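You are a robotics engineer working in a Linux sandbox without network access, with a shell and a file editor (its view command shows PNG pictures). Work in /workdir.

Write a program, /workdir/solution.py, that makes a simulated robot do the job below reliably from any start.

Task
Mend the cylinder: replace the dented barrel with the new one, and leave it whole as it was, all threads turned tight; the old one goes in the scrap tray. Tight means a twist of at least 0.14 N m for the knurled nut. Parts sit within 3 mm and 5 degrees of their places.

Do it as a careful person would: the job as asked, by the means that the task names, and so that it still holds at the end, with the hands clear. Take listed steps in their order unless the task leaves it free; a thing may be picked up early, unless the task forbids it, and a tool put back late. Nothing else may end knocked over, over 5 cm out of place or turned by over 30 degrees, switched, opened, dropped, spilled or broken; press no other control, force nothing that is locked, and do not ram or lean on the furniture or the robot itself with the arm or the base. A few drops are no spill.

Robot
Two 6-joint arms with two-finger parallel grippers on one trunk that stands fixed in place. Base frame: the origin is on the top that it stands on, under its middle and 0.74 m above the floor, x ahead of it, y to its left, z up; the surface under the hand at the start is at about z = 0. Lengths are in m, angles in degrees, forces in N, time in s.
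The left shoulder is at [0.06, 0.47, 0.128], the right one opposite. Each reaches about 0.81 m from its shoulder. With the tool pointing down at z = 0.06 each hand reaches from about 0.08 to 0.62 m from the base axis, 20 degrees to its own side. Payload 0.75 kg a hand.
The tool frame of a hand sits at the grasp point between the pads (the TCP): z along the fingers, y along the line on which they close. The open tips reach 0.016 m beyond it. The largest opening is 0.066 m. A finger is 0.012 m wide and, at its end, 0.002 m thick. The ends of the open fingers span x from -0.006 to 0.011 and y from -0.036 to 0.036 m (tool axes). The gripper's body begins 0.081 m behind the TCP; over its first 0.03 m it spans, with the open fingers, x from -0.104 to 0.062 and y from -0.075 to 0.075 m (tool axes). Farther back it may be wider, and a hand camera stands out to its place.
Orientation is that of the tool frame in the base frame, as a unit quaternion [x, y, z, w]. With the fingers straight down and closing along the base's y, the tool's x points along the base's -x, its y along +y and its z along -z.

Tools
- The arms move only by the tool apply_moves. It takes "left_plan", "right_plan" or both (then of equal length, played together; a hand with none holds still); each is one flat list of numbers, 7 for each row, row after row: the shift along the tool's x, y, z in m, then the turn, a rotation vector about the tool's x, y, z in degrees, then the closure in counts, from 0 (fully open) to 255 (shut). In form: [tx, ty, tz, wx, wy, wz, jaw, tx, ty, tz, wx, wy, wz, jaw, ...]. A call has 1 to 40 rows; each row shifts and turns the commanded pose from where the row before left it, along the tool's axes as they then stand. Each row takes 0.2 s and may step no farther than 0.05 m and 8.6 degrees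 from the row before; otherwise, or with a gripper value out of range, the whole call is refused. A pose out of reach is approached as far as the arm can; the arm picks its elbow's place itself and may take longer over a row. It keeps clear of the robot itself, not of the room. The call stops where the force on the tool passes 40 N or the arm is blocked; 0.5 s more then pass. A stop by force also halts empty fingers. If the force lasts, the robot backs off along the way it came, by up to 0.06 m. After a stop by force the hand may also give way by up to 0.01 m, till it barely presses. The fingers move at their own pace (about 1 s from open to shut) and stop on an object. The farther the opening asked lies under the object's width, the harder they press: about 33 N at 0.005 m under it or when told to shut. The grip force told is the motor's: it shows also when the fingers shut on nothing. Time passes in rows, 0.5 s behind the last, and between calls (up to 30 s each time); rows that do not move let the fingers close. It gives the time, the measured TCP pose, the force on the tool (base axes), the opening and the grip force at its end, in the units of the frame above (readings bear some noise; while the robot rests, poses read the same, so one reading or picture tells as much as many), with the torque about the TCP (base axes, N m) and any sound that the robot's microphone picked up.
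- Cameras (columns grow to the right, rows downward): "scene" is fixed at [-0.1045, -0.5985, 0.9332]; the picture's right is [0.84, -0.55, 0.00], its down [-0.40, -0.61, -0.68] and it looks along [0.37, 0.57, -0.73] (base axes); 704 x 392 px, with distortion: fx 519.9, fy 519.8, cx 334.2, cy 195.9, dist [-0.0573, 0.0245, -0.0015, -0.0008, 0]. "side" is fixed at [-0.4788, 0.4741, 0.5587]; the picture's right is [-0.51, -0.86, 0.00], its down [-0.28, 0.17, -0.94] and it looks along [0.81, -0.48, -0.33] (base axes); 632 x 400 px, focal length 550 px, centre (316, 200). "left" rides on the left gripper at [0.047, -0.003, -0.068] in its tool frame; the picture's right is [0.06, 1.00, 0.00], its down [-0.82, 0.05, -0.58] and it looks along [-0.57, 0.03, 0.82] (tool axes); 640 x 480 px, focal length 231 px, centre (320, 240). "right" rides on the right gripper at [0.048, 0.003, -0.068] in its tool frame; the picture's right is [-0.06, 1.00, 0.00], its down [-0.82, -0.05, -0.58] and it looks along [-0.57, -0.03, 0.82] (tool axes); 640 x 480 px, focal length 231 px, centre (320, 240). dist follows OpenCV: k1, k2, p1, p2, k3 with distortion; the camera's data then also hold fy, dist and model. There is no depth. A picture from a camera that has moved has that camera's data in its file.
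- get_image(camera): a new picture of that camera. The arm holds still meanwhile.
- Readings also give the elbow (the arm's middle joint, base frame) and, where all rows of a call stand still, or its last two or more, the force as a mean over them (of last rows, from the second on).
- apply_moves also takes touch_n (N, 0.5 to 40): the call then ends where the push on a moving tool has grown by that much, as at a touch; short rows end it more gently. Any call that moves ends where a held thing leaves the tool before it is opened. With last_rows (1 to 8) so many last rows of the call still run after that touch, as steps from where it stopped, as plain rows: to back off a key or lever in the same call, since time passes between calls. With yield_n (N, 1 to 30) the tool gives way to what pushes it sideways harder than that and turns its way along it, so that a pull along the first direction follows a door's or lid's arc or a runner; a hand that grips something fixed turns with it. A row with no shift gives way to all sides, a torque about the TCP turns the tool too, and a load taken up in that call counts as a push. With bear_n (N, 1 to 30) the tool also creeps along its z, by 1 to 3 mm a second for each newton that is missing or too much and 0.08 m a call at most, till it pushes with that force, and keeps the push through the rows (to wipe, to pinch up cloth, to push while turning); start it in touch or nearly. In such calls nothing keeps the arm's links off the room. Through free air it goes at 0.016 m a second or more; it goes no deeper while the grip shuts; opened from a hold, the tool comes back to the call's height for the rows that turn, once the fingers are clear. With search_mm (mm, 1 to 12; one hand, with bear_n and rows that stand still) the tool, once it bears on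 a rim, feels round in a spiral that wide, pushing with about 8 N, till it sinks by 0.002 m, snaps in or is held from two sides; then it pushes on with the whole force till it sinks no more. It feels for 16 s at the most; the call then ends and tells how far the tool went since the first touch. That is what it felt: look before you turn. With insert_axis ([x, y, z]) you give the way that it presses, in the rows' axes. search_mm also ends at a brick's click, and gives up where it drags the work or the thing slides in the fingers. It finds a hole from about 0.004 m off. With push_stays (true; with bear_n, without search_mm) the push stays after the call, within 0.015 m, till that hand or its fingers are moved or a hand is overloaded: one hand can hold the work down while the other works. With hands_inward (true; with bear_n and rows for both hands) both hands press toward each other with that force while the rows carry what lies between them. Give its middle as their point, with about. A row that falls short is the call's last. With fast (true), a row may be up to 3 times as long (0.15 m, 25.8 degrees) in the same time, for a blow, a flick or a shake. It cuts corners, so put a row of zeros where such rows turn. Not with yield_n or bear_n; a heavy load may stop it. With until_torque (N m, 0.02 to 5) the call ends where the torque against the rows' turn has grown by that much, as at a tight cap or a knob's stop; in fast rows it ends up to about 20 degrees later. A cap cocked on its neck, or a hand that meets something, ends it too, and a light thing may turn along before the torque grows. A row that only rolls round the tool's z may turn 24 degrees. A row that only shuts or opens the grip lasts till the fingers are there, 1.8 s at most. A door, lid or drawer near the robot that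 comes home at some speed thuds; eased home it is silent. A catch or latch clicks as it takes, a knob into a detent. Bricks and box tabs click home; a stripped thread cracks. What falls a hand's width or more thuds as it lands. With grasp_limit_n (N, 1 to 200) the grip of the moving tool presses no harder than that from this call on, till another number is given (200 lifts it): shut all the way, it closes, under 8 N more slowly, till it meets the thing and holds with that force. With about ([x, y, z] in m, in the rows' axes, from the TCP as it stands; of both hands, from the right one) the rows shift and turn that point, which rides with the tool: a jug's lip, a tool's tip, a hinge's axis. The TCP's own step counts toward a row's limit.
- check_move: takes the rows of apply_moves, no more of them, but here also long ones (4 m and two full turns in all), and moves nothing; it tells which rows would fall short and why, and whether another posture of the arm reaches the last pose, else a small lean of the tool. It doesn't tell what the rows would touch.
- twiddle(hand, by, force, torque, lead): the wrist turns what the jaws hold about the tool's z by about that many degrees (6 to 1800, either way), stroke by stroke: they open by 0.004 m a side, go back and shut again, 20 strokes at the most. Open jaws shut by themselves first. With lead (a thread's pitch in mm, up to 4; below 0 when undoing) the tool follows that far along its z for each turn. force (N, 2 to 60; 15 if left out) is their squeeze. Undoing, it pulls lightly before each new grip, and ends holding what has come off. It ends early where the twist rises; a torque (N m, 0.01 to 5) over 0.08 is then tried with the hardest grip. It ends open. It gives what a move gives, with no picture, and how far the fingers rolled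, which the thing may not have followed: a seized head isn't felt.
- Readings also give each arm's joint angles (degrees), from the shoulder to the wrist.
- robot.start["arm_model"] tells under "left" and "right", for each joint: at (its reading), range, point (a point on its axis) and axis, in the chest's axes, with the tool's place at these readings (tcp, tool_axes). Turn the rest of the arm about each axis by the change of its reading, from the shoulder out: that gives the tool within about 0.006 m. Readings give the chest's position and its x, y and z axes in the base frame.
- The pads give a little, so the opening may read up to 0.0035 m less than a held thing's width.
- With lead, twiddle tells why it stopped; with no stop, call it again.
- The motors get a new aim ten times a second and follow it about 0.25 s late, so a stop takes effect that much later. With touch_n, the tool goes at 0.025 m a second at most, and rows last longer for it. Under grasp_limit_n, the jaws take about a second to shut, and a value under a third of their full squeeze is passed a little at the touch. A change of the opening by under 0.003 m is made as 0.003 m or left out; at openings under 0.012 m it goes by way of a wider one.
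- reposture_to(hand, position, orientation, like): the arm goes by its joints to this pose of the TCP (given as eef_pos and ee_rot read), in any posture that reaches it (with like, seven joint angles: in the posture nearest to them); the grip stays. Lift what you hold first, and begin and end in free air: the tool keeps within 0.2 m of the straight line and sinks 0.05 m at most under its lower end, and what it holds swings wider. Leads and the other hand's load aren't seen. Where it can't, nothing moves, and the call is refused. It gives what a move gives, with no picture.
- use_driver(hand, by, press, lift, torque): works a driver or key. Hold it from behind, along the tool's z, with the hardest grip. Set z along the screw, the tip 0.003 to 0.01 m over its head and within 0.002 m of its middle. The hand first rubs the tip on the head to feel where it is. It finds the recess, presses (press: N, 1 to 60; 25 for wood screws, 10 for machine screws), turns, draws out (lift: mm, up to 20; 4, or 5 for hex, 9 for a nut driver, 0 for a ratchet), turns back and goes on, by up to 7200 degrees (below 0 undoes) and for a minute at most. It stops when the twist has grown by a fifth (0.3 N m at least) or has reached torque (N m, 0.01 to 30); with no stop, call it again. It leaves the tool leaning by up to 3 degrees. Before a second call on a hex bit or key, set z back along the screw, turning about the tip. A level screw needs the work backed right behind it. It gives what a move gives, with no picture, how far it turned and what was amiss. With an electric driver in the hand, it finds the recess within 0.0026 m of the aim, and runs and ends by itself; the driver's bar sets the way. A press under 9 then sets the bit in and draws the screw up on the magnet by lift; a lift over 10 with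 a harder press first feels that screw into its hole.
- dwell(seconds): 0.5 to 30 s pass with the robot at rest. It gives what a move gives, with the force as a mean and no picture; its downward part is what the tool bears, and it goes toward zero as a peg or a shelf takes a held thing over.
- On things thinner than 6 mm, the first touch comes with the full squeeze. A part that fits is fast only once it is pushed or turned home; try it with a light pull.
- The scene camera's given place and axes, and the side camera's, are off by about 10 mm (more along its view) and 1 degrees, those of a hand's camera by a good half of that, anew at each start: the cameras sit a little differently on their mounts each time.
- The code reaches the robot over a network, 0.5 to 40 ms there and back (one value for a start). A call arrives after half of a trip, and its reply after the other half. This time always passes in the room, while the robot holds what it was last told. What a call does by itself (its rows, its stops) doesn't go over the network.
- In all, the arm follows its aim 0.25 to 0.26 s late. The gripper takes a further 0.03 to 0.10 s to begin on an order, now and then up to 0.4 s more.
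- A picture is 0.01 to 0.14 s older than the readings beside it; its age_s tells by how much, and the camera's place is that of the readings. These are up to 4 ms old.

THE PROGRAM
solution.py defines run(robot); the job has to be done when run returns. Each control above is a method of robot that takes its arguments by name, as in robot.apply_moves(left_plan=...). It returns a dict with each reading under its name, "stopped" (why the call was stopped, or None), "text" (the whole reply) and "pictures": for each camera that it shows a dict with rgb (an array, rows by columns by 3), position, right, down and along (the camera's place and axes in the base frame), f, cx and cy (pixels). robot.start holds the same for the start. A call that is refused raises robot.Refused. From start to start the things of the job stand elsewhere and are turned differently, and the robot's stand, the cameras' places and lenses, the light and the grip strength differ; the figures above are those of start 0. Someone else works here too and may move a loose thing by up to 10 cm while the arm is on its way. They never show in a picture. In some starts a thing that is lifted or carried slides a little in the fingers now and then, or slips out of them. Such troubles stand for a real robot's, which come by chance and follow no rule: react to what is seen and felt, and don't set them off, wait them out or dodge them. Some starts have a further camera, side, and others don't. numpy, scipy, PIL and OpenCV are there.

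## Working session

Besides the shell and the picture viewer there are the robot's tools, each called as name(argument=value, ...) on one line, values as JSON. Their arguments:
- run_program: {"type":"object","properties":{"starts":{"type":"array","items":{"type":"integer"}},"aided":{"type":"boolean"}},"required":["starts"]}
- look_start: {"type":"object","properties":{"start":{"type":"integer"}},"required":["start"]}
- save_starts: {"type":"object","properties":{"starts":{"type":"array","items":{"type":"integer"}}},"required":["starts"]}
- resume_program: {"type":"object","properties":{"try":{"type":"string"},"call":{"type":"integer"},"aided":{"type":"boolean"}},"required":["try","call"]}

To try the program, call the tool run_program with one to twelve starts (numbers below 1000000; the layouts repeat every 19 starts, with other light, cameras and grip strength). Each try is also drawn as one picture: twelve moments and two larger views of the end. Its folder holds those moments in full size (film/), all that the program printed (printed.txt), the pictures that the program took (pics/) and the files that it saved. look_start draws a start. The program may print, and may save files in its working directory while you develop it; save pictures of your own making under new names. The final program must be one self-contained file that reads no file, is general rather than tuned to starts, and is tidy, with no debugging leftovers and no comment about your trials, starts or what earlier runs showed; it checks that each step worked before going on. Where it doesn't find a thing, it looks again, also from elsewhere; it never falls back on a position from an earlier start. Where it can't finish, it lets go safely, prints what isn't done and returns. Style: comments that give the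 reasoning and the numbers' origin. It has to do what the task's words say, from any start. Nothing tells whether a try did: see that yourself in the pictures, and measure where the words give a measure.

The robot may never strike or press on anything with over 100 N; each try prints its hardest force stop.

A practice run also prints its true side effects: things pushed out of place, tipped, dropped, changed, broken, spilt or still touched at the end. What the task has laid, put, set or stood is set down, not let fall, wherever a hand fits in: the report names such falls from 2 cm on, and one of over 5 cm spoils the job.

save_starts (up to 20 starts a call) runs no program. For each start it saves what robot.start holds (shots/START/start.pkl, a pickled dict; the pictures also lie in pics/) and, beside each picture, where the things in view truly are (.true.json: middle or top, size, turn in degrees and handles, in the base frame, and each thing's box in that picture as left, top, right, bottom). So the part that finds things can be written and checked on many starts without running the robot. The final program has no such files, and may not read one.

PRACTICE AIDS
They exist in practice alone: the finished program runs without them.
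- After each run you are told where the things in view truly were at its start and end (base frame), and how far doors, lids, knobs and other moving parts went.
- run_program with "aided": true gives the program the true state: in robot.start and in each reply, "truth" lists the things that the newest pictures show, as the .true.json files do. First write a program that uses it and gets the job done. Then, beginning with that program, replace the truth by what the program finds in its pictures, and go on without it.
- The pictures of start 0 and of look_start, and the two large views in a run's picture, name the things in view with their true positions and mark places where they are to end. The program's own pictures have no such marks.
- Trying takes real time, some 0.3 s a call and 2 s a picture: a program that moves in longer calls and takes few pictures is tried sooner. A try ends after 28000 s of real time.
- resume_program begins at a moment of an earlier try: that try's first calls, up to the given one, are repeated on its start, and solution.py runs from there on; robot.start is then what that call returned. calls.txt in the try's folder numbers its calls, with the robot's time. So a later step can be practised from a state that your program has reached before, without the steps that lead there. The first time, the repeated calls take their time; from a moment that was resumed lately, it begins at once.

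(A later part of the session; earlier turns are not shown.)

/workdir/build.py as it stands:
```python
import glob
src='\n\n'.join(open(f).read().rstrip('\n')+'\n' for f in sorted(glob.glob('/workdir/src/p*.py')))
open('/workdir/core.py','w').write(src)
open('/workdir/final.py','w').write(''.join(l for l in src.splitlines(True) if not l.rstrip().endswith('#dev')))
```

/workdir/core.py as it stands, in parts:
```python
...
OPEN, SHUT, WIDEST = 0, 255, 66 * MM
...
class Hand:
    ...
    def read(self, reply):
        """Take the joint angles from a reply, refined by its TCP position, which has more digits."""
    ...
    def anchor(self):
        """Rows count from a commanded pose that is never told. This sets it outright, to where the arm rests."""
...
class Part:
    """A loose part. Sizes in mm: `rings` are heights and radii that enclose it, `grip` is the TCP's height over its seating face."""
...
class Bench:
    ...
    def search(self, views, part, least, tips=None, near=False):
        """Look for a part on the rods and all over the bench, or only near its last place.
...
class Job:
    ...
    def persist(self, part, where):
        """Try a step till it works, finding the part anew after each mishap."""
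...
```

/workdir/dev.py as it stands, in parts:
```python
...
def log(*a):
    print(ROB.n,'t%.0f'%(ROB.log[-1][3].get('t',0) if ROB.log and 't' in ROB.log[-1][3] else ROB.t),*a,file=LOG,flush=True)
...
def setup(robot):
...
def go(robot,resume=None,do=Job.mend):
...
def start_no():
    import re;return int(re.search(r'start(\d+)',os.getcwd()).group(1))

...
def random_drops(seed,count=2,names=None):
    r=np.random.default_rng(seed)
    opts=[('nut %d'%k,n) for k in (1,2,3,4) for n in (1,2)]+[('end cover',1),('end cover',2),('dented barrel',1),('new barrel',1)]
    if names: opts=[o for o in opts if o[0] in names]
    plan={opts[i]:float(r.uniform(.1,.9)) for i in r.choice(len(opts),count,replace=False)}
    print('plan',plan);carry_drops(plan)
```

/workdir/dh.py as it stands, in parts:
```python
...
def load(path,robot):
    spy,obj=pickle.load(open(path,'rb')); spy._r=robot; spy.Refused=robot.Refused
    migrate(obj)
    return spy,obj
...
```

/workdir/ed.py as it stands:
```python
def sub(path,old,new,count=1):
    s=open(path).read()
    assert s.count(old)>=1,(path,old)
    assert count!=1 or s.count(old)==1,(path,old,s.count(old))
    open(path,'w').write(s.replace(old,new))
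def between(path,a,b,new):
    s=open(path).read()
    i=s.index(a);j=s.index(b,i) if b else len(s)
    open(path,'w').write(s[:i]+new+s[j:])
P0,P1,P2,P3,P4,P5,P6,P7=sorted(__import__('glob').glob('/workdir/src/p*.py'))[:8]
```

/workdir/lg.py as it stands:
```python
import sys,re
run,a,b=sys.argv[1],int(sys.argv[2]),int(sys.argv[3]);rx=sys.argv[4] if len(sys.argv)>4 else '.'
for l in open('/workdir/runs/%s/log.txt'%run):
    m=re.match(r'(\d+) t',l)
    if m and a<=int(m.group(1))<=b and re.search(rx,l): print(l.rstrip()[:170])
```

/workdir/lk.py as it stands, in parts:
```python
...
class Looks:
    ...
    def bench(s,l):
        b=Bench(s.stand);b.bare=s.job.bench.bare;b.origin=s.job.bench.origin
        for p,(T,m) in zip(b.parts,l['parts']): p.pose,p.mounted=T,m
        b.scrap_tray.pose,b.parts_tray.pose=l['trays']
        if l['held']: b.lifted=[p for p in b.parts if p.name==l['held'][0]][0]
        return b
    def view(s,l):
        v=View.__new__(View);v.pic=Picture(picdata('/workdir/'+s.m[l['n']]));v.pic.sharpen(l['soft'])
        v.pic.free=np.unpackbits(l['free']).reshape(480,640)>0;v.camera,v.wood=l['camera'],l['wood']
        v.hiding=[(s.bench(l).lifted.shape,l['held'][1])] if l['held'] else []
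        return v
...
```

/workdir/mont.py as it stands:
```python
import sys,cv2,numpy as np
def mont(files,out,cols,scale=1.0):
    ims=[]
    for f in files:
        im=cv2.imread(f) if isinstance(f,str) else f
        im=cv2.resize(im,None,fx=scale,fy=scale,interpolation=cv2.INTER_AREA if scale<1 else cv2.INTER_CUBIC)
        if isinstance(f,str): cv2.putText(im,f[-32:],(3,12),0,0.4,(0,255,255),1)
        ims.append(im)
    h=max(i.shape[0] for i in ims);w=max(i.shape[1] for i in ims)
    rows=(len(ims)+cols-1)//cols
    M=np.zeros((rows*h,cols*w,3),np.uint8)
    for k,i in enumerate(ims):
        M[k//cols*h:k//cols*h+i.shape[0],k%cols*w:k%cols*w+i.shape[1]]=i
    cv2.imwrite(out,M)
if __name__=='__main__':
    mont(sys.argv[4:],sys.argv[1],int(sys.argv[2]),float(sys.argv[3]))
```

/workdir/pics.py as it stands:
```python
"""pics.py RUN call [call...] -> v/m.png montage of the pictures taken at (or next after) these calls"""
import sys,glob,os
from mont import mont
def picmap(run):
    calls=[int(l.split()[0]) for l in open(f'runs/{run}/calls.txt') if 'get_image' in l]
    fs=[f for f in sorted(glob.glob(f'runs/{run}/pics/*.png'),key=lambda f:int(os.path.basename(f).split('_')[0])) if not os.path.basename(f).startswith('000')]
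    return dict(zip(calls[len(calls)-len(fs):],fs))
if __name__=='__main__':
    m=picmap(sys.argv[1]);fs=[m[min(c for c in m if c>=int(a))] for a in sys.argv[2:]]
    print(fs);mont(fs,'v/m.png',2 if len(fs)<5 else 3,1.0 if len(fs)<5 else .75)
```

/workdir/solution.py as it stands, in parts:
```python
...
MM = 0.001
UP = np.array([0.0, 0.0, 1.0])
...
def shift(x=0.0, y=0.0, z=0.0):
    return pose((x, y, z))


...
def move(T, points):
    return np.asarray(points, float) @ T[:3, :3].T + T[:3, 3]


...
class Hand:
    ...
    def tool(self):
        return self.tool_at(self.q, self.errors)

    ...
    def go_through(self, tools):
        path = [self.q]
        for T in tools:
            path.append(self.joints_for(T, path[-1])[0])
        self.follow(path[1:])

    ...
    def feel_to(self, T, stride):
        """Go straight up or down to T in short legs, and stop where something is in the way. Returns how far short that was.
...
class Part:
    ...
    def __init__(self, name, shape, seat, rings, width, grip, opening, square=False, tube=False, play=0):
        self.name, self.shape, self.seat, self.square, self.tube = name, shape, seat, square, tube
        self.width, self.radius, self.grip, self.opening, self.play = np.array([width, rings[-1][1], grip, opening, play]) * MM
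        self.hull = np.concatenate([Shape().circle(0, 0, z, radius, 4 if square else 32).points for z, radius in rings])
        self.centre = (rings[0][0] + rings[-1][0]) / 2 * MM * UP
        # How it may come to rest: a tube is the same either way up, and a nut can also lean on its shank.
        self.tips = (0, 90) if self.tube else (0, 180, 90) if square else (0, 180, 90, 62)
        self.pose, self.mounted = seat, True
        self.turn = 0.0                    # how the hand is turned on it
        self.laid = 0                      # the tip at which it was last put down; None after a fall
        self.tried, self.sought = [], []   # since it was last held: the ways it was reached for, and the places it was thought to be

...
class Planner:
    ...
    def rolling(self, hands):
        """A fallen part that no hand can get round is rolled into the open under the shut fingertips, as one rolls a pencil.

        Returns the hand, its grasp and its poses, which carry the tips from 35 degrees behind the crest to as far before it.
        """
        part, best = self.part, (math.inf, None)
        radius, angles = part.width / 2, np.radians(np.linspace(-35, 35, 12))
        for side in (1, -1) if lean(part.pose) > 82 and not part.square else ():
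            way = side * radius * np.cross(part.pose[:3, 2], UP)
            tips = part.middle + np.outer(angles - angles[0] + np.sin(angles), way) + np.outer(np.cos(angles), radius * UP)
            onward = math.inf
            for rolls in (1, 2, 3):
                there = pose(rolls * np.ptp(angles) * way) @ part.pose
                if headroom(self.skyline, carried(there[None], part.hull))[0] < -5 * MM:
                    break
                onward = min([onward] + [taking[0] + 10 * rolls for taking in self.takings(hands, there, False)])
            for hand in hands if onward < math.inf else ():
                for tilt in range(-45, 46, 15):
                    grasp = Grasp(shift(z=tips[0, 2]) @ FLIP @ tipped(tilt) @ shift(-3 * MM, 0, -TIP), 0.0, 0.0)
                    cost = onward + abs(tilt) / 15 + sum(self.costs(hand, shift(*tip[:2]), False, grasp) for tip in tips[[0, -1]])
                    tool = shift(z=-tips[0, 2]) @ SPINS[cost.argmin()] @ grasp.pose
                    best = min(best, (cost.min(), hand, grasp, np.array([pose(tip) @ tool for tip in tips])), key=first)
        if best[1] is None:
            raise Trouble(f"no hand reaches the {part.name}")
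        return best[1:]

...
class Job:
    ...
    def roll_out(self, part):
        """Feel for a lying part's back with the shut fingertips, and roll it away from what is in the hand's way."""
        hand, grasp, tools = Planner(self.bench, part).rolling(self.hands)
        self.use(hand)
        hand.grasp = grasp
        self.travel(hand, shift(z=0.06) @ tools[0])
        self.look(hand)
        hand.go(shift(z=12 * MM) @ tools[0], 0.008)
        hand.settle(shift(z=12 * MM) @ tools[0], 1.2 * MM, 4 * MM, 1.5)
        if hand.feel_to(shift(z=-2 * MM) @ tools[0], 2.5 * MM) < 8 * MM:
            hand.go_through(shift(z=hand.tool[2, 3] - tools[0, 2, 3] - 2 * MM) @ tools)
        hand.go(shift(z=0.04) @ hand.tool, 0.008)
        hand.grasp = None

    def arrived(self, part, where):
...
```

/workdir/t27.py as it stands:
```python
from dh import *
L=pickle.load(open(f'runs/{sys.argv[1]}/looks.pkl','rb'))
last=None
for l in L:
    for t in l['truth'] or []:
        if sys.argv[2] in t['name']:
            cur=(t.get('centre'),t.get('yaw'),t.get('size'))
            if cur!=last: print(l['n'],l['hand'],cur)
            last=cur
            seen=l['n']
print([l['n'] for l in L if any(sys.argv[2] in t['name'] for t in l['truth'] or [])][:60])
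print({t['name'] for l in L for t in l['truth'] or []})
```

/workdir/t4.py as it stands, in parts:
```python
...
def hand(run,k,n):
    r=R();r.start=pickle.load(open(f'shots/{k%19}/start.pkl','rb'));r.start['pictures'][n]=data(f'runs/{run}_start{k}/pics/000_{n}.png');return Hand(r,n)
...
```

View /workdir/v/m.png

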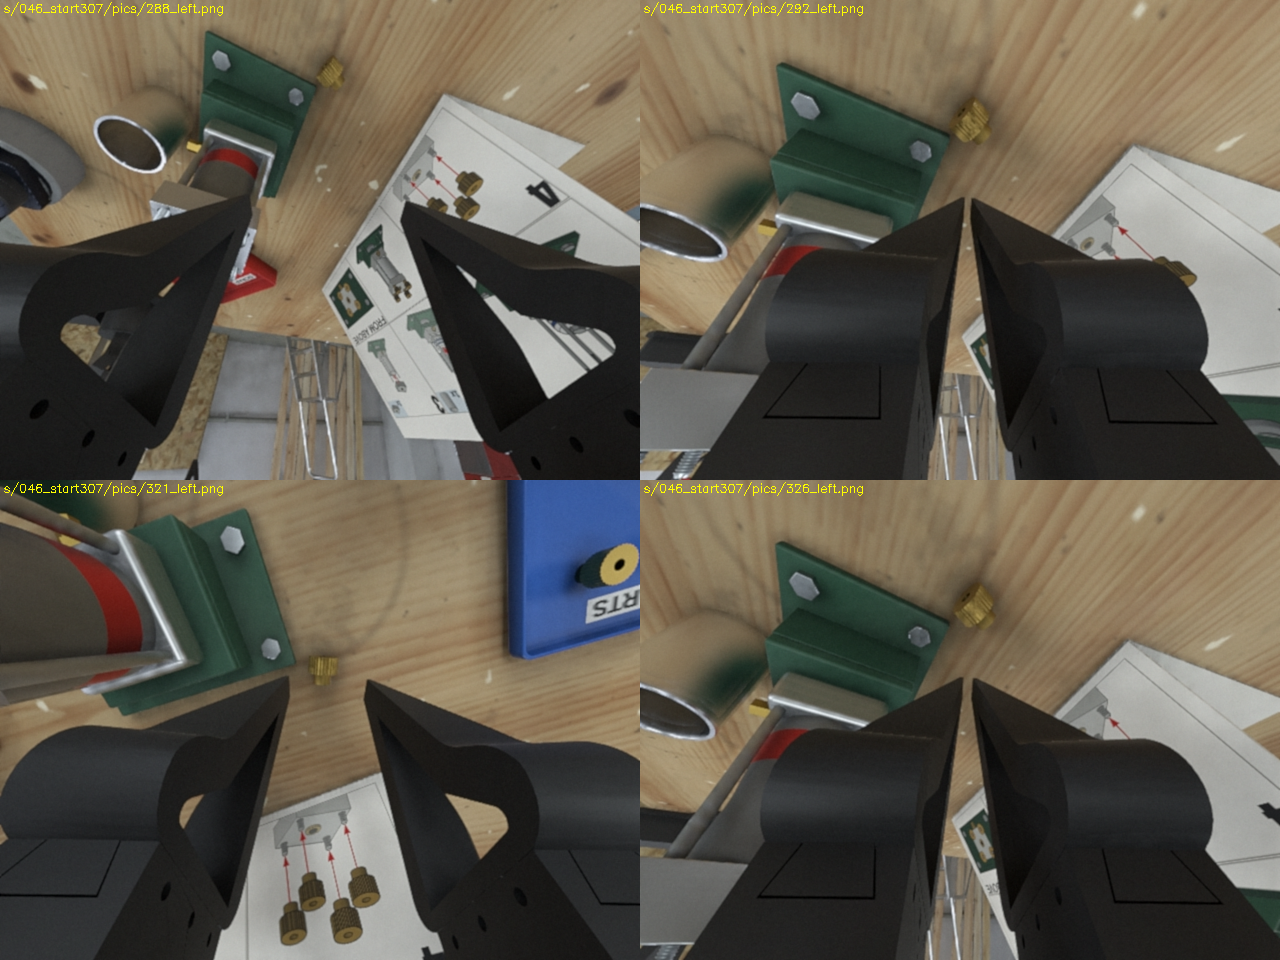

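```bash
cd /workdir; cat > /tmp/e48.py <<'E'
from ed import *
sub(P5,'''        self.centre = (rings[0][0] + rings[-1][0]) / 2 * MM * UP
''','''        self.centre, self.belly = [(ring[0] + rings[-1][0]) / 2 * MM * UP for ring in (rings[0], rings[-2])]
''')
sub(P6,'''            tips = part.middle + np.outer(angles''','''            tips = move(part.pose, part.belly) + np.outer(angles''')
sub(P7,'''        if hand.feel_to(shift(z=-2 * MM) @ tools[0], 2.5 * MM) < 8 * MM:
            hand.go_through(shift(z=hand.tool[2, 3] - tools[0, 2, 3] - 2 * MM) @ tools)
''','''        if hand.feel_to(shift(z=-2 * MM) @ tools[0], 2.5 * MM) < 8 * MM:
            # The joints' friction may swallow a light press, so each further try goes deeper.
            depth = np.clip(2 * len(part.sought), 2, 6) * MM
            hand.go_through(shift(z=hand.tool[2, 3] - tools[0, 2, 3] - depth) @ tools)
''')
E
PYTHONPATH=. python3 /tmp/e48.py; python3 build.py; cat mkcp.py; grep -n "RECOVER" runs/046_start30[17]/log.txt | head -4; ls runs/046_start307/*.pkl | head -30 | tr '\n' ' '; grep -l "mkcp\|cp.pkl\|recover.pkl" runs/0*/solution.py | tail -2
```

```text
"""mkcp.py RUN : replay with the present core up to the first recover and save the job there"""
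from replay import *
run=sys.argv[1];r=Replay(run);os.makedirs('/tmp/rp/'+run,exist_ok=True);os.chdir('/tmp/rp/'+run)
robot=Spy(r);job=Job(robot);dev.setup(robot)
def stop(s):
    robot.log=[];pickle.dump((robot,job),open(f'/workdir/runs/{run}/trouble.pkl','wb'));print('saved at call',robot.n);os._exit(0)
Job.recover=stop
job.mend()
runs/046_start301/log.txt:53:123 t269  RECOVER 0.0
runs/046_start301/log.txt:133:293 t706  RECOVER 0.0655
runs/046_start301/log.txt:140:305 t740  RECOVER 0.0329
runs/046_start301/log.txt:153:321 t789  RECOVER 0.0326
runs/046_start307/calls.pkl runs/046_start307/looks.pkl runs/046_start307/moves.pkl runs/046_start307/step0.pkl runs/046_start307/step1.pkl runs/046_start307/step10.pkl runs/046_start307/step11.pkl runs/046_start307/step12.pkl runs/046_start307/step13.pkl runs/046_start307/step14.pkl runs/046_start307/step15.pkl runs/046_start307/step16.pkl runs/046_start307/step2.pkl runs/046_start307/step3.pkl runs/046_start307/step4.pkl runs/046_start307/step5.pkl runs/046_start307/step6.pkl runs/046_start307/step7.pkl runs/046_start307/step8.pkl runs/046_start307/step9.pkl 
```

```bash
cd /workdir; cat >> dev.py <<'E'
def resume_lost(robot,run,step,call,hand,no_ends=False):
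    """resume just after a slip in step `step`; only that step is done"""
    start=robot.start
    spy,job=load(f'/workdir/runs/{run}/step{step}.pkl',robot);spy.n=call;spy.log=[]
    setup(spy)
    h=[x for x in job.hands if x.name==hand][0];job.hands.sort(key=lambda x:x is not h);job.parked={job.hands[1]}
    for x in job.hands: x.read(start);x.aim=x.q.copy()
    h.jaw=SHUT;h.anchor();p,w=job.steps[0];p.pose,p.mounted,p.laid=None,False,None
    if no_ends:
        g=Part.grasps;Part.grasps=lambda s,T,m:[x for x in g(s,T,m) if abs(x.width-.02)>1e-6]
    try: job.persist(p,w);log('END')
    except Exception as e: log(traceback.format_exc());print('FAIL',repr(e))
    finally: pickle.dump(spy.log,open('calls.pkl','wb'));pickle.dump(spy.looks,open('looks.pkl','wb'))
E
cat > solution.py <<'E'
import sys; sys.path.insert(0,'/workdir')
import dev
def run(robot):
    dev.resume_lost(robot,'046_start307',3,233,'left',no_ends=True)
E
sed -n 231,235p runs/046_start307/calls.txt
```

```text
231 481.7 s apply_moves
232 483.0 s apply_moves
233 483.8 s reposture_to
234 485.1 s apply_moves
235 488.5 s apply_moves
```

resume_program(try="046_start307", call=233, aided=true)

```text
start 307: the program ran to its end; ended at 676 s after 107 calls; force stops 0; side effects: none; picture: runs/047_start307/film.png
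truly, at the start (base frame, m): new barrel middle [0.149, 0.111, 0.035], turned -29.0 degrees; end cover middle [0.235, 0.125, 0.149], turned -90.0 degrees; knurled nut middle [0.212, 0.148, 0.17], turned -90.0 degrees; knurled nut middle [0.258, 0.148, 0.17], turned -90.0 degrees; knurled nut middle [0.212, 0.102, 0.17], turned -90.0 degrees; knurled nut middle [0.258, 0.102, 0.17], turned -90.0 degrees; dented barrel middle [0.235, 0.125, 0.105], turned -90.0 degrees; scrap tray top [0.237, -0.172, 0.004], turned -123.0 degrees; leaflet middle [0.524, 0.049, 0.133], turned -82.0 degrees; blue parts tray middle [0.255, 0.445, 0.008], turned -90.0 degrees; scrap tray middle [0.237, -0.172, 0.018], turned -123.0 degrees
truly, at the end (base frame, m): new barrel middle [0.149, 0.111, 0.035], turned -29.0 degrees; end cover middle [0.235, 0.125, 0.149], turned -90.0 degrees; knurled nut middle [0.142, 0.277, 0.01], turned 88.0 degrees; knurled nut middle [0.283, 0.474, 0.014], turned 156.0 degrees; knurled nut middle [0.283, 0.411, 0.014], turned 142.0 degrees; knurled nut middle [0.266, 0.284, 0.01], turned 35.0 degrees; dented barrel middle [0.235, 0.125, 0.105], turned -90.0 degrees; scrap tray top [0.237, -0.172, 0.004], turned -123.0 degrees; blue parts tray middle [0.255, 0.445, 0.008], turned -90.0 degrees; leaflet middle [0.524, 0.049, 0.133], turned -82.0 degrees; scrap tray middle [0.237, -0.172, 0.018], turned -123.0 degrees
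```

```bash
cd /workdir; python3 lg.py 047_start307 233 470 'TAKE|PUT|SAY|search|DROP|ROLL|RECOVER|STEP|felt' | cut -c1-170; sed -i 's/no_ends=True/no_ends=False/' solution.py
```

```text
234 t484 STEP 3 nut 4 to one side
234 t484  RECOVER 0.0
245 t510   search nut 4  0.79 (0.327 0.212 0.0105 axis 155 TIP 90) best raw 0.79
248 t521   search nut 4 near 0.66 (0.328 0.212 0.0101 axis 154 TIP 90) best raw 0.66
248 t521  ROLL nut 4 (0.328 0.212 0.0100 axis 154 TIP 90)
259 t536   felt 5.6 6 off [ 1.3 -2.3  5.7]
273 t569   search nut 4  0.70 (0.333 0.225 0.0100 axis 156 TIP 89) best raw 0.78
277 t582   search nut 4 near 0.77 (0.334 0.225 0.0083 axis 155 TIP 90) best raw 0.77
277 t582  TAKE nut 4 left turn 180 tilt 105  (0.334 0.225 0.0082 axis 155 TIP 90)
288 t600   felt 0.0 4 off [-0.2  0.5 -0.1]
291 t603  PUT nut 4 to one side via
306 t622   felt 1.3 8 off [0.6 0.1 1.5]
309 t625  TAKE nut 4 left turn 0 tilt 45  (0.285 0.290 0.0107 axis 0 TIP 90)
320 t652   felt 0.0 5 off [-0.7  0.3 -0.7]
323 t655  PUT nut 4 to one side via
337 t674   felt 2.0 8 off [ 0.4 -1.8  2.2]
```

resume_program(try="046_start307", call=233, aided=true)

```text
start 307: the program ran to its end; ended at 616 s after 73 calls; force stops 0; side effects: none; picture: runs/048_start307/film.png
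truly, at the start (base frame, m): new barrel middle [0.149, 0.111, 0.035], turned -29.0 degrees; end cover middle [0.235, 0.125, 0.149], turned -90.0 degrees; knurled nut middle [0.212, 0.148, 0.17], turned -90.0 degrees; knurled nut middle [0.258, 0.148, 0.17], turned -90.0 degrees; knurled nut middle [0.212, 0.102, 0.17], turned -90.0 degrees; knurled nut middle [0.258, 0.102, 0.17], turned -90.0 degrees; dented barrel middle [0.235, 0.125, 0.105], turned -90.0 degrees; scrap tray top [0.237, -0.172, 0.004], turned -123.0 degrees; leaflet middle [0.524, 0.049, 0.133], turned -82.0 degrees; blue parts tray middle [0.255, 0.445, 0.008], turned -90.0 degrees; scrap tray middle [0.237, -0.172, 0.018], turned -123.0 degrees
truly, at the end (base frame, m): new barrel middle [0.149, 0.111, 0.035], turned -29.0 degrees; end cover middle [0.235, 0.125, 0.149], turned -90.0 degrees; knurled nut middle [0.142, 0.277, 0.01], turned 88.0 degrees; knurled nut middle [0.268, 0.248, 0.01], turned 121.0 degrees; dented barrel middle [0.235, 0.125, 0.105], turned -90.0 degrees; scrap tray top [0.237, -0.172, 0.004], turned -123.0 degrees; blue parts tray middle [0.255, 0.445, 0.008], turned -90.0 degrees; leaflet middle [0.524, 0.049, 0.133], turned -82.0 degrees; scrap tray middle [0.237, -0.172, 0.018], turned -123.0 degrees
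```

```bash
cd /workdir; cp final_045.py solution.py; python3 lg.py 048_start307 233 470 'TAKE|taken|hold|PUT|SAY|search|DROP|ROLL|RECOVER|STEP|felt|confirm' | cut -c1-170
```

```text
234 t484 STEP 3 nut 4 to one side
234 t484  RECOVER 0.0
245 t510   search nut 4  0.78 (0.327 0.212 0.0109 axis 156 TIP 89) best raw 0.78
248 t521   search nut 4 near 0.80 (0.327 0.212 0.0113 axis 155 TIP 89) best raw 0.80
248 t521  TAKE nut 4 left turn 219 tilt 90  (0.327 0.212 0.0113 axis 155 TIP 89)
250 t534    confirm nut 4 True 0.83 [0.1 -0.2 -0.0|-0.7 0.0 0.0] False (0.328 0.212 0.0113 axis 155 TIP 89)
252 t535    confirm nut 4 True 0.88 [-0.0 -0.6 0.1|0.0 -0.0 -0.0] False (0.328 0.213 0.0113 axis 155 TIP 89)
258 t542   felt 0.0 5 off [-0.6  0.1 -0.7]
262 t546    hold 0.91 [-0.0 -0.2 -0.0|-0.3 -0.0 -0.3] 0.0197
262 t546  taken 0.0197 32.8
262 t546  PUT nut 4 to one side via
264 t554    hold 0.92 [-0.6 0.1 1.5|-0.3 -0.2 -0.1] 0.0197
266 t557    hold 0.84 [0.2 0.0 -0.5|-0.2 0.0 -0.3] 0.0197
275 t565   felt 1.2 8 off [ 0.3 -0.6  1.4]
278 t568    confirm nut 4 True 0.84 [1.2 -2.8 0.2|0.3 0.3 0.0] False (0.288 0.242 0.0117 axis 30 TIP 90)
278 t568  TAKE nut 4 left turn 222 tilt 45  (0.288 0.242 0.0117 axis 30 TIP 90)
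281 t586    confirm nut 4 True 0.94 [1.0 0.7 0.0|0.0 0.0 -0.0] False (0.288 0.242 0.0104 axis 29 TIP 90)
283 t587    confirm nut 4 True 0.93 [0.6 -0.3 -0.7|-0.9 -0.8 0.0] False (0.288 0.241 0.0102 axis 31 TIP 89)
287 t592   felt 0.4 4 off [ 0.1 -0.3  0.4]
290 t595    hold 0.95 [0.0 0.1 -0.8|-0.1 -0.2 -0.0] 0.0204
290 t595  taken 0.0204 32.9
290 t595  PUT nut 4 to one side via
292 t602    hold 0.98 [-0.1 -0.0 0.1|-0.1 1.3 -0.1] 0.0204
294 t605    hold 0.97 [0.0 -0.0 0.0|0.0 0.3 0.0] 0.0204
303 t613   felt 1.3 7 off [-0.5  0.3  1.5]
306 t616    confirm nut 4 True 0.92 [0.2 0.2 -0.8|0.0 -0.0 -0.0] False (0.295 0.250 -0.0007 156)
```

```bash
cd /workdir; cat > solution.py <<'E'
import sys; sys.path.insert(0,'/workdir')
import dev
def run(robot):
    k=dev.start_no()
    dev.random_drops(k,3,None if k%2 else ('end cover','dented barrel','new barrel'))
    dev.go(robot)
E
cp solution.py /tmp/sol_drop4.py
```

```text
(no output)
```

run_program(starts=[312,313,314,315,316,317,318,319,320,322,324,326], aided=true)

```text
start 312: the program ran to its end; ended at 1417 s after 557 calls; force stops 0; side effects: none; picture: runs/049_start312/film.png
truly, at the start (base frame, m): new barrel middle [0.176, 0.126, 0.035], turned 127.0 degrees; end cover middle [0.185, -0.025, 0.149], turned -90.0 degrees; knurled nut middle [0.162, -0.002, 0.17], turned -90.0 degrees; knurled nut middle [0.208, -0.002, 0.17], turned -90.0 degrees; knurled nut middle [0.162, -0.048, 0.17], turned -90.0 degrees; knurled nut middle [0.208, -0.048, 0.17], turned -90.0 degrees; dented barrel middle [0.185, -0.025, 0.105], turned -90.0 degrees; scrap tray top [0.23, -0.218, 0.004], turned -111.0 degrees; leaflet middle [0.479, -0.15, 0.133], turned -88.0 degrees; scrap tray middle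 [0.23, -0.218, 0.018], turned -111.0 degrees; blue parts tray middle [0.205, 0.295, 0.008], turned -90.0 degrees
truly, at the end (base frame, m): new barrel middle [0.185, -0.025, 0.105], turned -137.0 degrees; end cover middle [0.26, -0.298, 0.018], turned 84.0 degrees; knurled nut middle [0.325, -0.069, 0.01], turned -12.0 degrees; knurled nut middle [0.304, -0.113, 0.01], turned 91.0 degrees; knurled nut middle [0.214, -0.371, 0.01], turned 73.0 degrees; knurled nut middle [0.264, -0.382, 0.01], turned 38.0 degrees; dented barrel middle [0.247, -0.201, 0.031], turned 171.0 degrees; scrap tray top [0.247, -0.245, 0.004], turned -111.0 degrees; leaflet middle [0.479, -0.15, 0.133], turned -88.0 degrees; scrap tray middle [0.247, -0.245, 0.018], turned -111.0 degrees; blue parts tray middle [0.205, 0.295, 0.008], turned -90.0 degrees
plan {('end cover', 1): 0.11651838296517268, ('new barrel', 1): 0.5416173636747016, ('end cover', 2): 0.30109611207233067}
270 injected slip; looking again
330 the dented barrel is not where it was; looking again
368 injected slip; looking again
434 the end cover is not where it was; looking again
447 no hand reaches the end cover; looking again
458 no hand reaches the end cover; looking again
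469 no hand reaches the end cover; looking again
480 no hand reaches the end cover; looking again
491 no hand reaches the end cover; looking again
502 no hand reaches the end cover; looking again
513 no hand reaches the end cover; looking again
524 no hand reaches the end cover; looking again
535 no hand reaches the end cover; looking again
546 no hand reaches the end cover; looking again
557 no hand reaches the end cover; looking again
FAIL 557 Trouble('gave up on the end cover') ['    r=f(s,*a,**k)', '  File "/workdir/core.py", line 1965, in persist']

start 313: the simulator could not run this start; take another

start 314: the simulator could not run this start; take another

start 315: the simulator could not run this start; take another

start 316: the simulator could not run this start; take another

start 317: the program ran to its end; ended at 1201 s after 520 calls; force stops 0; side effects: cyl barrel on the floor; picture: runs/049_start317/film.png
truly, at the start (base frame, m): new barrel middle [0.089, 0.168, 0.035], turned 77.0 degrees; end cover middle [0.235, 0.075, 0.149], turned -90.0 degrees; knurled nut middle [0.212, 0.098, 0.17], turned -90.0 degrees; knurled nut middle [0.258, 0.098, 0.17], turned -90.0 degrees; knurled nut middle [0.212, 0.052, 0.17], turned -90.0 degrees; knurled nut middle [0.258, 0.052, 0.17], turned -90.0 degrees; dented barrel middle [0.235, 0.075, 0.105], turned -90.0 degrees; scrap tray top [0.136, -0.129, 0.004], turned -90.0 degrees; leaflet middle [0.516, 0.134, 0.133], turned -89.0 degrees; blue parts tray middle [0.255, 0.395, 0.008], turned -90.0 degrees
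truly, at the end (base frame, m): new barrel middle [-0.355, 0.665, -0.713], turned 12.0 degrees; end cover middle [0.137, 0.254, 0.014], turned -92.0 degrees; knurled nut middle [0.228, 0.361, 0.014], turned 129.0 degrees; knurled nut middle [0.189, 0.196, 0.01], turned -44.0 degrees; knurled nut middle [0.282, 0.362, 0.014], turned 136.0 degrees; knurled nut middle [0.283, 0.425, 0.014], turned 147.0 degrees; dented barrel middle [0.137, -0.125, 0.039], turned 49.0 degrees; scrap tray top [0.136, -0.131, 0.004], turned -90.0 degrees; leaflet middle [0.516, 0.134, 0.133], turned -89.0 degrees; blue parts tray middle [0.255, 0.395, 0.008], turned -90.0 degrees; scrap tray middle [0.136, -0.131, 0.018], turned -90.0 degrees
plan {('dented barrel', 1): 0.7471067493311332, ('new barrel', 1): 0.21832142928888995, ('nut 2', 1): 0.35587799519821994}
125 injected slip; looking again
329 injected slip; looking again
377 the new barrel is not where it was; looking again
410 injected slip; looking again
421 no hand reaches the new barrel; looking again
432 no hand reaches the new barrel; looking again
443 no hand reaches the new barrel; looking again
454 no hand reaches the new barrel; looking again
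465 no hand reaches the new barrel; looking again
476 no hand reaches the new barrel; looking again
487 no hand reaches the new barrel; looking again
498 no hand reaches the new barrel; looking again
509 no hand reaches the new barrel; looking again
520 no hand reaches the new barrel; looking again
FAIL 520 Trouble('gave up on the new barrel') ['    r=f(s,*a,**k)', '  File "/workdir/core.py", line 1965, in persist']

start 318: the simulator could not run this start; take another

start 319: the simulator could not run this start; take another

start 320: the simulator could not run this start; take another

start 322: the program did not end by itself; ended at 627 s after 300 calls; force stops 0; side effects: none; picture: runs/049_start322/film.png
truly, at the start (base frame, m): new barrel middle [0.154, 0.081, 0.035], turned 99.0 degrees; end cover middle [0.235, 0.125, 0.149], turned -90.0 degrees; knurled nut middle [0.212, 0.148, 0.17], turned -90.0 degrees; knurled nut middle [0.258, 0.148, 0.17], turned -90.0 degrees; knurled nut middle [0.212, 0.102, 0.17], turned -90.0 degrees; knurled nut middle [0.258, 0.102, 0.17], turned -90.0 degrees; dented barrel middle [0.235, 0.125, 0.105], turned -90.0 degrees; scrap tray top [0.139, -0.108, 0.004], turned -92.0 degrees; leaflet middle [0.485, 0.219, 0.133], turned -78.0 degrees; blue parts tray middle [0.255, 0.445, 0.008], turned -90.0 degrees
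truly, at the end (base frame, m): new barrel middle [0.154, 0.081, 0.035], turned 99.0 degrees; end cover middle [0.166, 0.318, 0.03], turned 172.0 degrees; knurled nut middle [0.101, 0.318, 0.01], turned 104.0 degrees; knurled nut middle [0.283, 0.475, 0.014], turned 155.0 degrees; knurled nut middle [0.282, 0.412, 0.014], turned 139.0 degrees; knurled nut middle [0.144, 0.23, 0.01], turned 59.0 degrees; dented barrel middle [0.235, 0.125, 0.105], turned -90.0 degrees; scrap tray top [0.139, -0.108, 0.004], turned -92.0 degrees; blue parts tray middle [0.255, 0.445, 0.008], turned -90.0 degrees; scrap tray middle [0.139, -0.108, 0.018], turned -92.0 degrees; leaflet middle [0.485, 0.219, 0.133], turned -78.0 degrees
plan {('end cover', 2): 0.30848358801509446, ('end cover', 1): 0.5625377699435714, ('dented barrel', 1): 0.2509278333940257}
277 injected slip; looking again

start 324: the simulator could not run this start; take another

start 326: the simulator could not run this start; take another
```

```bash
cd /workdir; cp final_045.py solution.py; df -h /workdir /tmp | cat; df -i /workdir | cat; free -m; du -sh runs; ls -d runs/049*; for d in runs/049*; do echo $d $(ls $d | wc -l) $(tail -1 $d/log.txt 2>/dev/null | cut -c1-100); done; tail -5 runs/049_start322/printed.txt; ps aux --sort=-rss | head -5 | cut -c1-160
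```

```text
Filesystem      Size  Used Avail Use% Mounted on
/dev/vda        252G   21G   61G  26% /
/dev/vda        252G   21G   61G  26% /
Filesystem       Inodes IUsed    IFree IUse% Mounted on
/dev/vda       16777216 87483 16689733    1% /
               total        used        free      shared  buff/cache   available
Mem:            3984         408        3132          13         704        3576
Swap:              0           0           0
19G	runs
runs/049_start312
runs/049_start313
runs/049_start314
runs/049_start315
runs/049_start316
runs/049_start317
runs/049_start318
runs/049_start319
runs/049_start320
runs/049_start322
runs/049_start324
runs/049_start326
runs/049_start312 18
runs/049_start313 8 315 t662 confirm nut 4 True 0.81 [0.9 -2.0 0.0|-0.2 -0.1 -0.0] False (0.443 0.475 0.0132 axis 90
runs/049_start314 10 357 t711 surveyed ['(0.166 -0.171 0.0000 69)', '(0.275 0.327 0.0000 88)'] (0.249 0.010 0.0000 -1) (
runs/049_start315 9 310 t655 surveyed ['(0.274 -0.229 0.0000 -58)', '(0.244 0.352 0.0000 -88)'] (0.229 0.033 0.0000 0)
runs/049_start316 10 352 t706 confirm dented barrel True 0.97 [-0.6 1.3 -0.3|-0.1 -0.0 0.0] False (0.374 -0.179 0.0265
runs/049_start317 17
runs/049_start318 9 292 t614 surveyed ['(0.180 -0.132 0.0000 -89)', '(0.271 0.441 0.0000 88)'] (0.251 0.105 0.0000 0) (
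runs/049_start319 12 441 t788 surveyed ['(0.278 0.229 0.0000 -54)', '(0.145 -0.240 0.0000 88)'] (0.174 0.078 0.0000 -1)
runs/049_start320 9 342 t678 surveyed ['(0.162 -0.132 0.0000 74)', '(0.270 0.439 0.0000 88)'] (0.240 0.121 0.0000 -1) (
runs/049_start322 12 300 t627 surveyed ['(0.141 -0.119 0.0000 85)', '(0.284 0.427 0.0000 86)'] (0.246 0.109 0.0000 -3) (
runs/049_start324 9 286 t609 surveyed ['(0.170 -0.137 0.0000 -90)', '(0.240 0.475 0.0000 -89)'] (0.222 0.133 0.0000 0)
runs/049_start326 9 293 t614 surveyed ['(0.239 -0.168 0.0000 53)', '(0.294 0.449 0.0000 86)'] (0.255 0.129 0.0000 -3) (
plan {('end cover', 2): 0.30848358801509446, ('end cover', 1): 0.5625377699435714, ('dented barrel', 1): 0.2509278333940257}
277 injected slip; looking again
USER       PID %CPU %MEM    VSZ   RSS TTY      STAT START   TIME COMMAND
root         1  0.7  0.3  67376 14792 ?        S<Ll 09:55   5:26 /process_api --firecracker-init --addr 0.0.0.0:2024 --max-ws-buffer-size 32768 --block-local-co
agent    29166  0.0  0.1   7112  4232 ?        R    21:43   0:00 ps aux --sort=-rss
agent    29081  0.0  0.0   6184  3400 ?        S    21:43   0:00 bash /dev/fd/3
```

```bash
cd /workdir; python3 lg.py 049_start312 262 450 'TAKE|PUT|SAY|search|DROP|ROLL|STEP|tray|felt' | cut -c1-150; python3 t27.py 049_start312 'scrap tray' | head -12 | cut -c1-100;  python3 pics.py 049_start312 282 326 330 434
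```

```text
265 t521   felt 0.7 4 off [-0.3  0.3 -0.7]
267 t524  PUT end cover to one side
270 t529  DROP end cover (0.207 -0.116 0.1921 92)
270 t529 SAY injected slip; looking again
282 t555   search end cover  0.85 (0.273 -0.297 0.0105 -6) best raw 0.85
284 t567   search end cover near 0.90 (0.273 -0.298 0.0102 -6) best raw 0.90
284 t567 STEP 5 dented barrel into the scrap tray
284 t567  TAKE dented barrel right turn 90 tilt 6  (0.194 -0.040 0.0700 2)
296 t583   felt 0.0 6 off [ 0.4  0.  -0.1]
301 t589   felt 1.1 4 off [-0.  -0.4 -1.1]
303 t593  PUT dented barrel into the scrap tray
306 t599    tray red True [-0.3 0.4 0.0|0.0 0.0 -0.2]
308 t602    tray red True [0.1 0.3 0.0|0.0 0.0 -0.1]
327 t620   felt 1.3 9 off [-0.4  0.2  0.5]
330 t623 SAY the dented barrel is not where it was; looking again
343 t651   search dented barrel  0.87 (0.258 -0.249 0.0308 axis 83 TIP 89) best raw 0.97
345 t671   search dented barrel near 0.79 (0.257 -0.249 0.0309 axis 82 TIP 89) best raw 0.89
345 t671 STEP 6 new barrel onto the cylinder
345 t671  TAKE new barrel left turn 291 tilt 15  (0.179 0.110 -0.0001 2)
357 t699   felt 0.6 6 off [0.6 0.6 0.6]
364 t708  PUT new barrel onto the cylinder
368 t718  DROP new barrel (0.190 0.004 0.1815 -81)
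368 t718 SAY injected slip; looking again
379 t750   search new barrel  0.83 (0.186 0.163 -0.0011 2) best raw 0.83
381 t804   search new barrel near 0.85 (0.185 0.163 0.0008 2) best raw 0.85
381 t804  TAKE new barrel left turn 294 tilt 15  (0.186 0.163 0.0008 2)
392 t823   felt 0.0 6 off [-0.  -0.2 -0.3]
395 t827  PUT new barrel onto the cylinder
399 t834   felt 0.0 1 off [ 0.1 -1.9 -3.4]
411 t848   felt 1.5 7 off [0.8 0.1 1.2]
426 t865   felt 1.5 8 off [-0.4  0.   1.3]
429 t868 STEP 7 end cover onto the cylinder
429 t868  TAKE end cover right turn 270 tilt 0  (0.273 -0.298 0.0102 -6)
434 t886 SAY the end cover is not where it was; looking again
447 t916   search end cover  0.79 (0.279 -0.311 0.0115 -3) best raw 0.87
447 t916 SAY no hand reaches the end cover; looking again
7 right (None, -111.0, [0.16, 0.14])
7 right ([0.23, -0.218, 0.018], -111.0, [0.17, 0.15, 0.035])
9 right (None, -111.0, [0.16, 0.14])
9 right ([0.23, -0.218, 0.018], -111.0, [0.17, 0.15, 0.035])
11 right (None, -111.0, [0.16, 0.14])
11 right ([0.23, -0.218, 0.018], -111.0, [0.17, 0.15, 0.035])
13 right (None, -111.0, [0.16, 0.14])
13 right ([0.23, -0.218, 0.018], -111.0, [0.17, 0.15, 0.035])
15 right (None, -111.0, [0.16, 0.14])
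15 right ([0.23, -0.218, 0.018], -111.0, [0.17, 0.15, 0.035])
18 left (None, -111.0, [0.16, 0.14])
18 left ([0.23, -0.218, 0.018], -111.0, [0.17, 0.15, 0.035])
['runs/049_start312/pics/323_right.png', 'runs/049_start312/pics/373_right.png', 'runs/049_start312/pics/373_right.png', 'runs/049_start312/pics/483_right.png']
```

View /workdir/v/m.png

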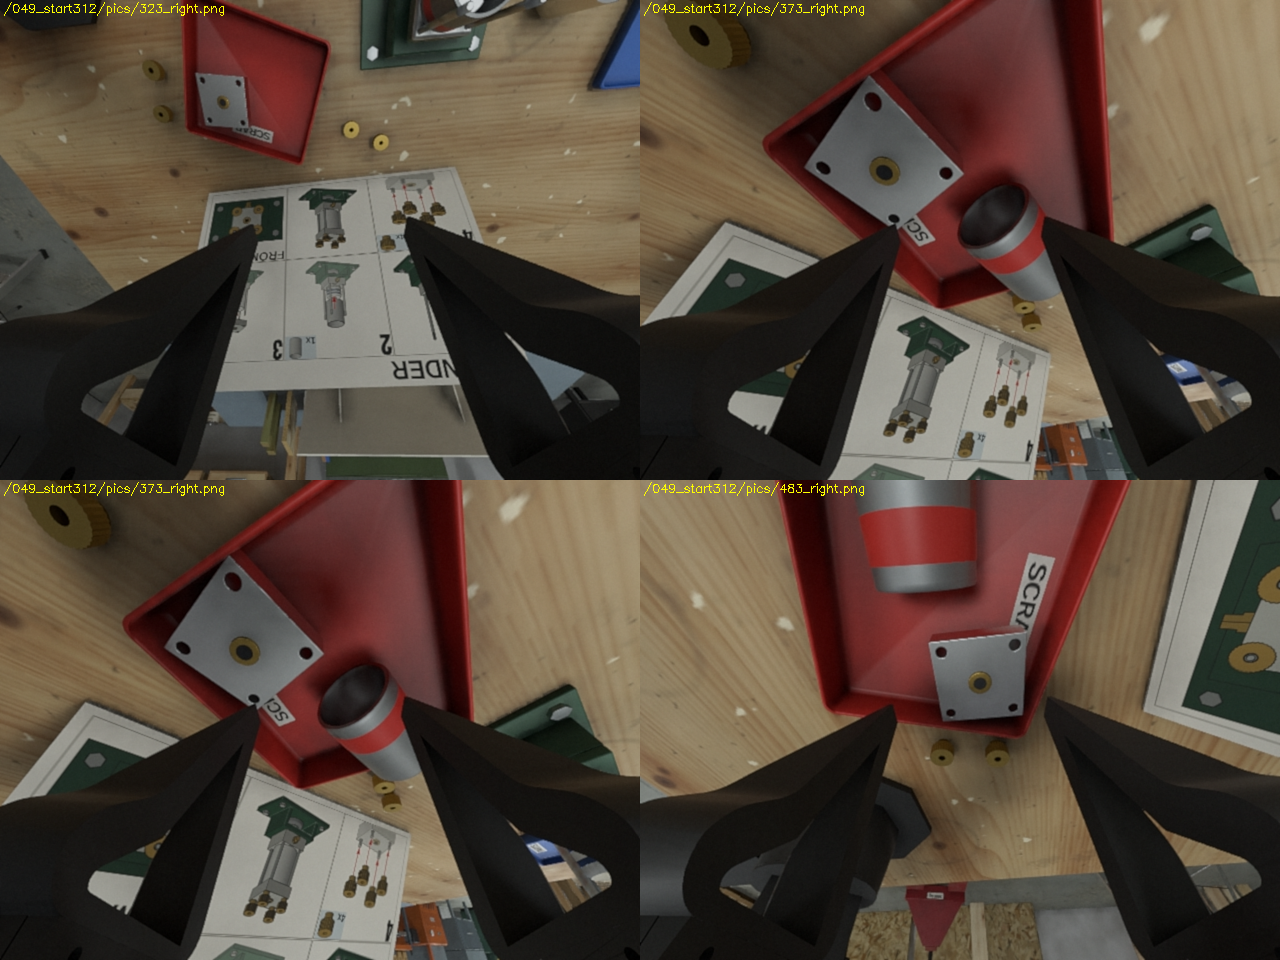

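```bash
cd /workdir; cat > t34.py <<'E'
"""peak memory and result of a hunt's search"""
from lk import *
import resource
L=Looks('046_start304');ls=[l for l in L.L if 433<=l['n']<=454]
views=[L.view(l) for l in ls];b=L.bench(ls[-1]);print(len(views),'MB',resource.getrusage(0).ru_maxrss//1024)
for p in (b.cover,b.new,b.nuts[0]):
    old=p.pose;p.pose,p.mounted,p.laid=None,False,None
    t=time.time();T=b.search(views,p,.62 if p is b.cover else 2);print(p.name,'%.3f'%b.score,T is not None and T[:3,3],len(b.cands),'%.4f'%sum(c[0] for c in b.cands),'%.0f s'%(time.time()-t),'MB',resource.getrusage(0).ru_maxrss//1024)
    p.pose=old
E
python3 t34.py; grep -n "edge_map" src/*.py; sed -n '/^def best_shift/,/^def [a-z_]*(/p' src/p1_edges.py
```

```text
10 MB 152
end cover 0.857 [0.083  0.2096 0.005 ] 50 20.9483 11 s MB 432
new barrel 0.000 False 113 47.5400 19 s MB 506
nut 1 0.000 False 146 49.8282 13 s MB 506
src/p1_edges.py:27:        self.edge_maps = {}
src/p1_edges.py:72:    def edge_map(self, slack):
src/p1_edges.py:74:        if not self.edge_maps:
src/p1_edges.py:79:            self.edge_maps[0] = [strength * np.maximum(np.cos(angle - k * math.pi / 4), 0) ** 2 for k in range(8)]
src/p1_edges.py:80:        if slack not in self.edge_maps:
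src/p1_edges.py:81:            spread = [cv2.dilate(m, np.ones((2 * slack - 1,) * 2, np.uint8)) for m in self.edge_maps[0]]
src/p1_edges.py:82:            self.edge_maps[slack] = np.array([cv2.blur(m, (3, 3)) for m in spread])
src/p1_edges.py:83:        return self.edge_maps[slack]
src/p1_edges.py:246:    maps, scores = pic.edge_map(slack), []
def best_shift(pic, camera, points, ways, reach):
    """The whole-picture shift in pixels that puts most edge points on edges, as a turn of the things about the camera."""
    pixels, normals = in_picture(pic, camera, points, ways)
    steps, g = pic.contrast(pixels, normals, math.ceil(1.5 * reach))
    g = ndimage.maximum_filter1d(g ** 2 / (g ** 2 + 15.0 ** 2), 3, axis=1)
    grid = np.stack(np.meshgrid(*[np.arange(-reach, reach + 0.1, 1.0)] * 2), -1).reshape(-1, 2)
    index = np.rint((grid @ normals.T - steps[0]) * 2).astype(int)
    best = grid[g[np.arange(len(points)), index].mean(1).argmax()]
    a, b = pic.rays([pixels.mean(0), pixels.mean(0) + best])
    return camera @ pose(axes=rot(np.cross(a, b) / norm(a) / norm(b))) @ inv(camera)


def scan(pic, camera, points, ways, poses, slack):
```

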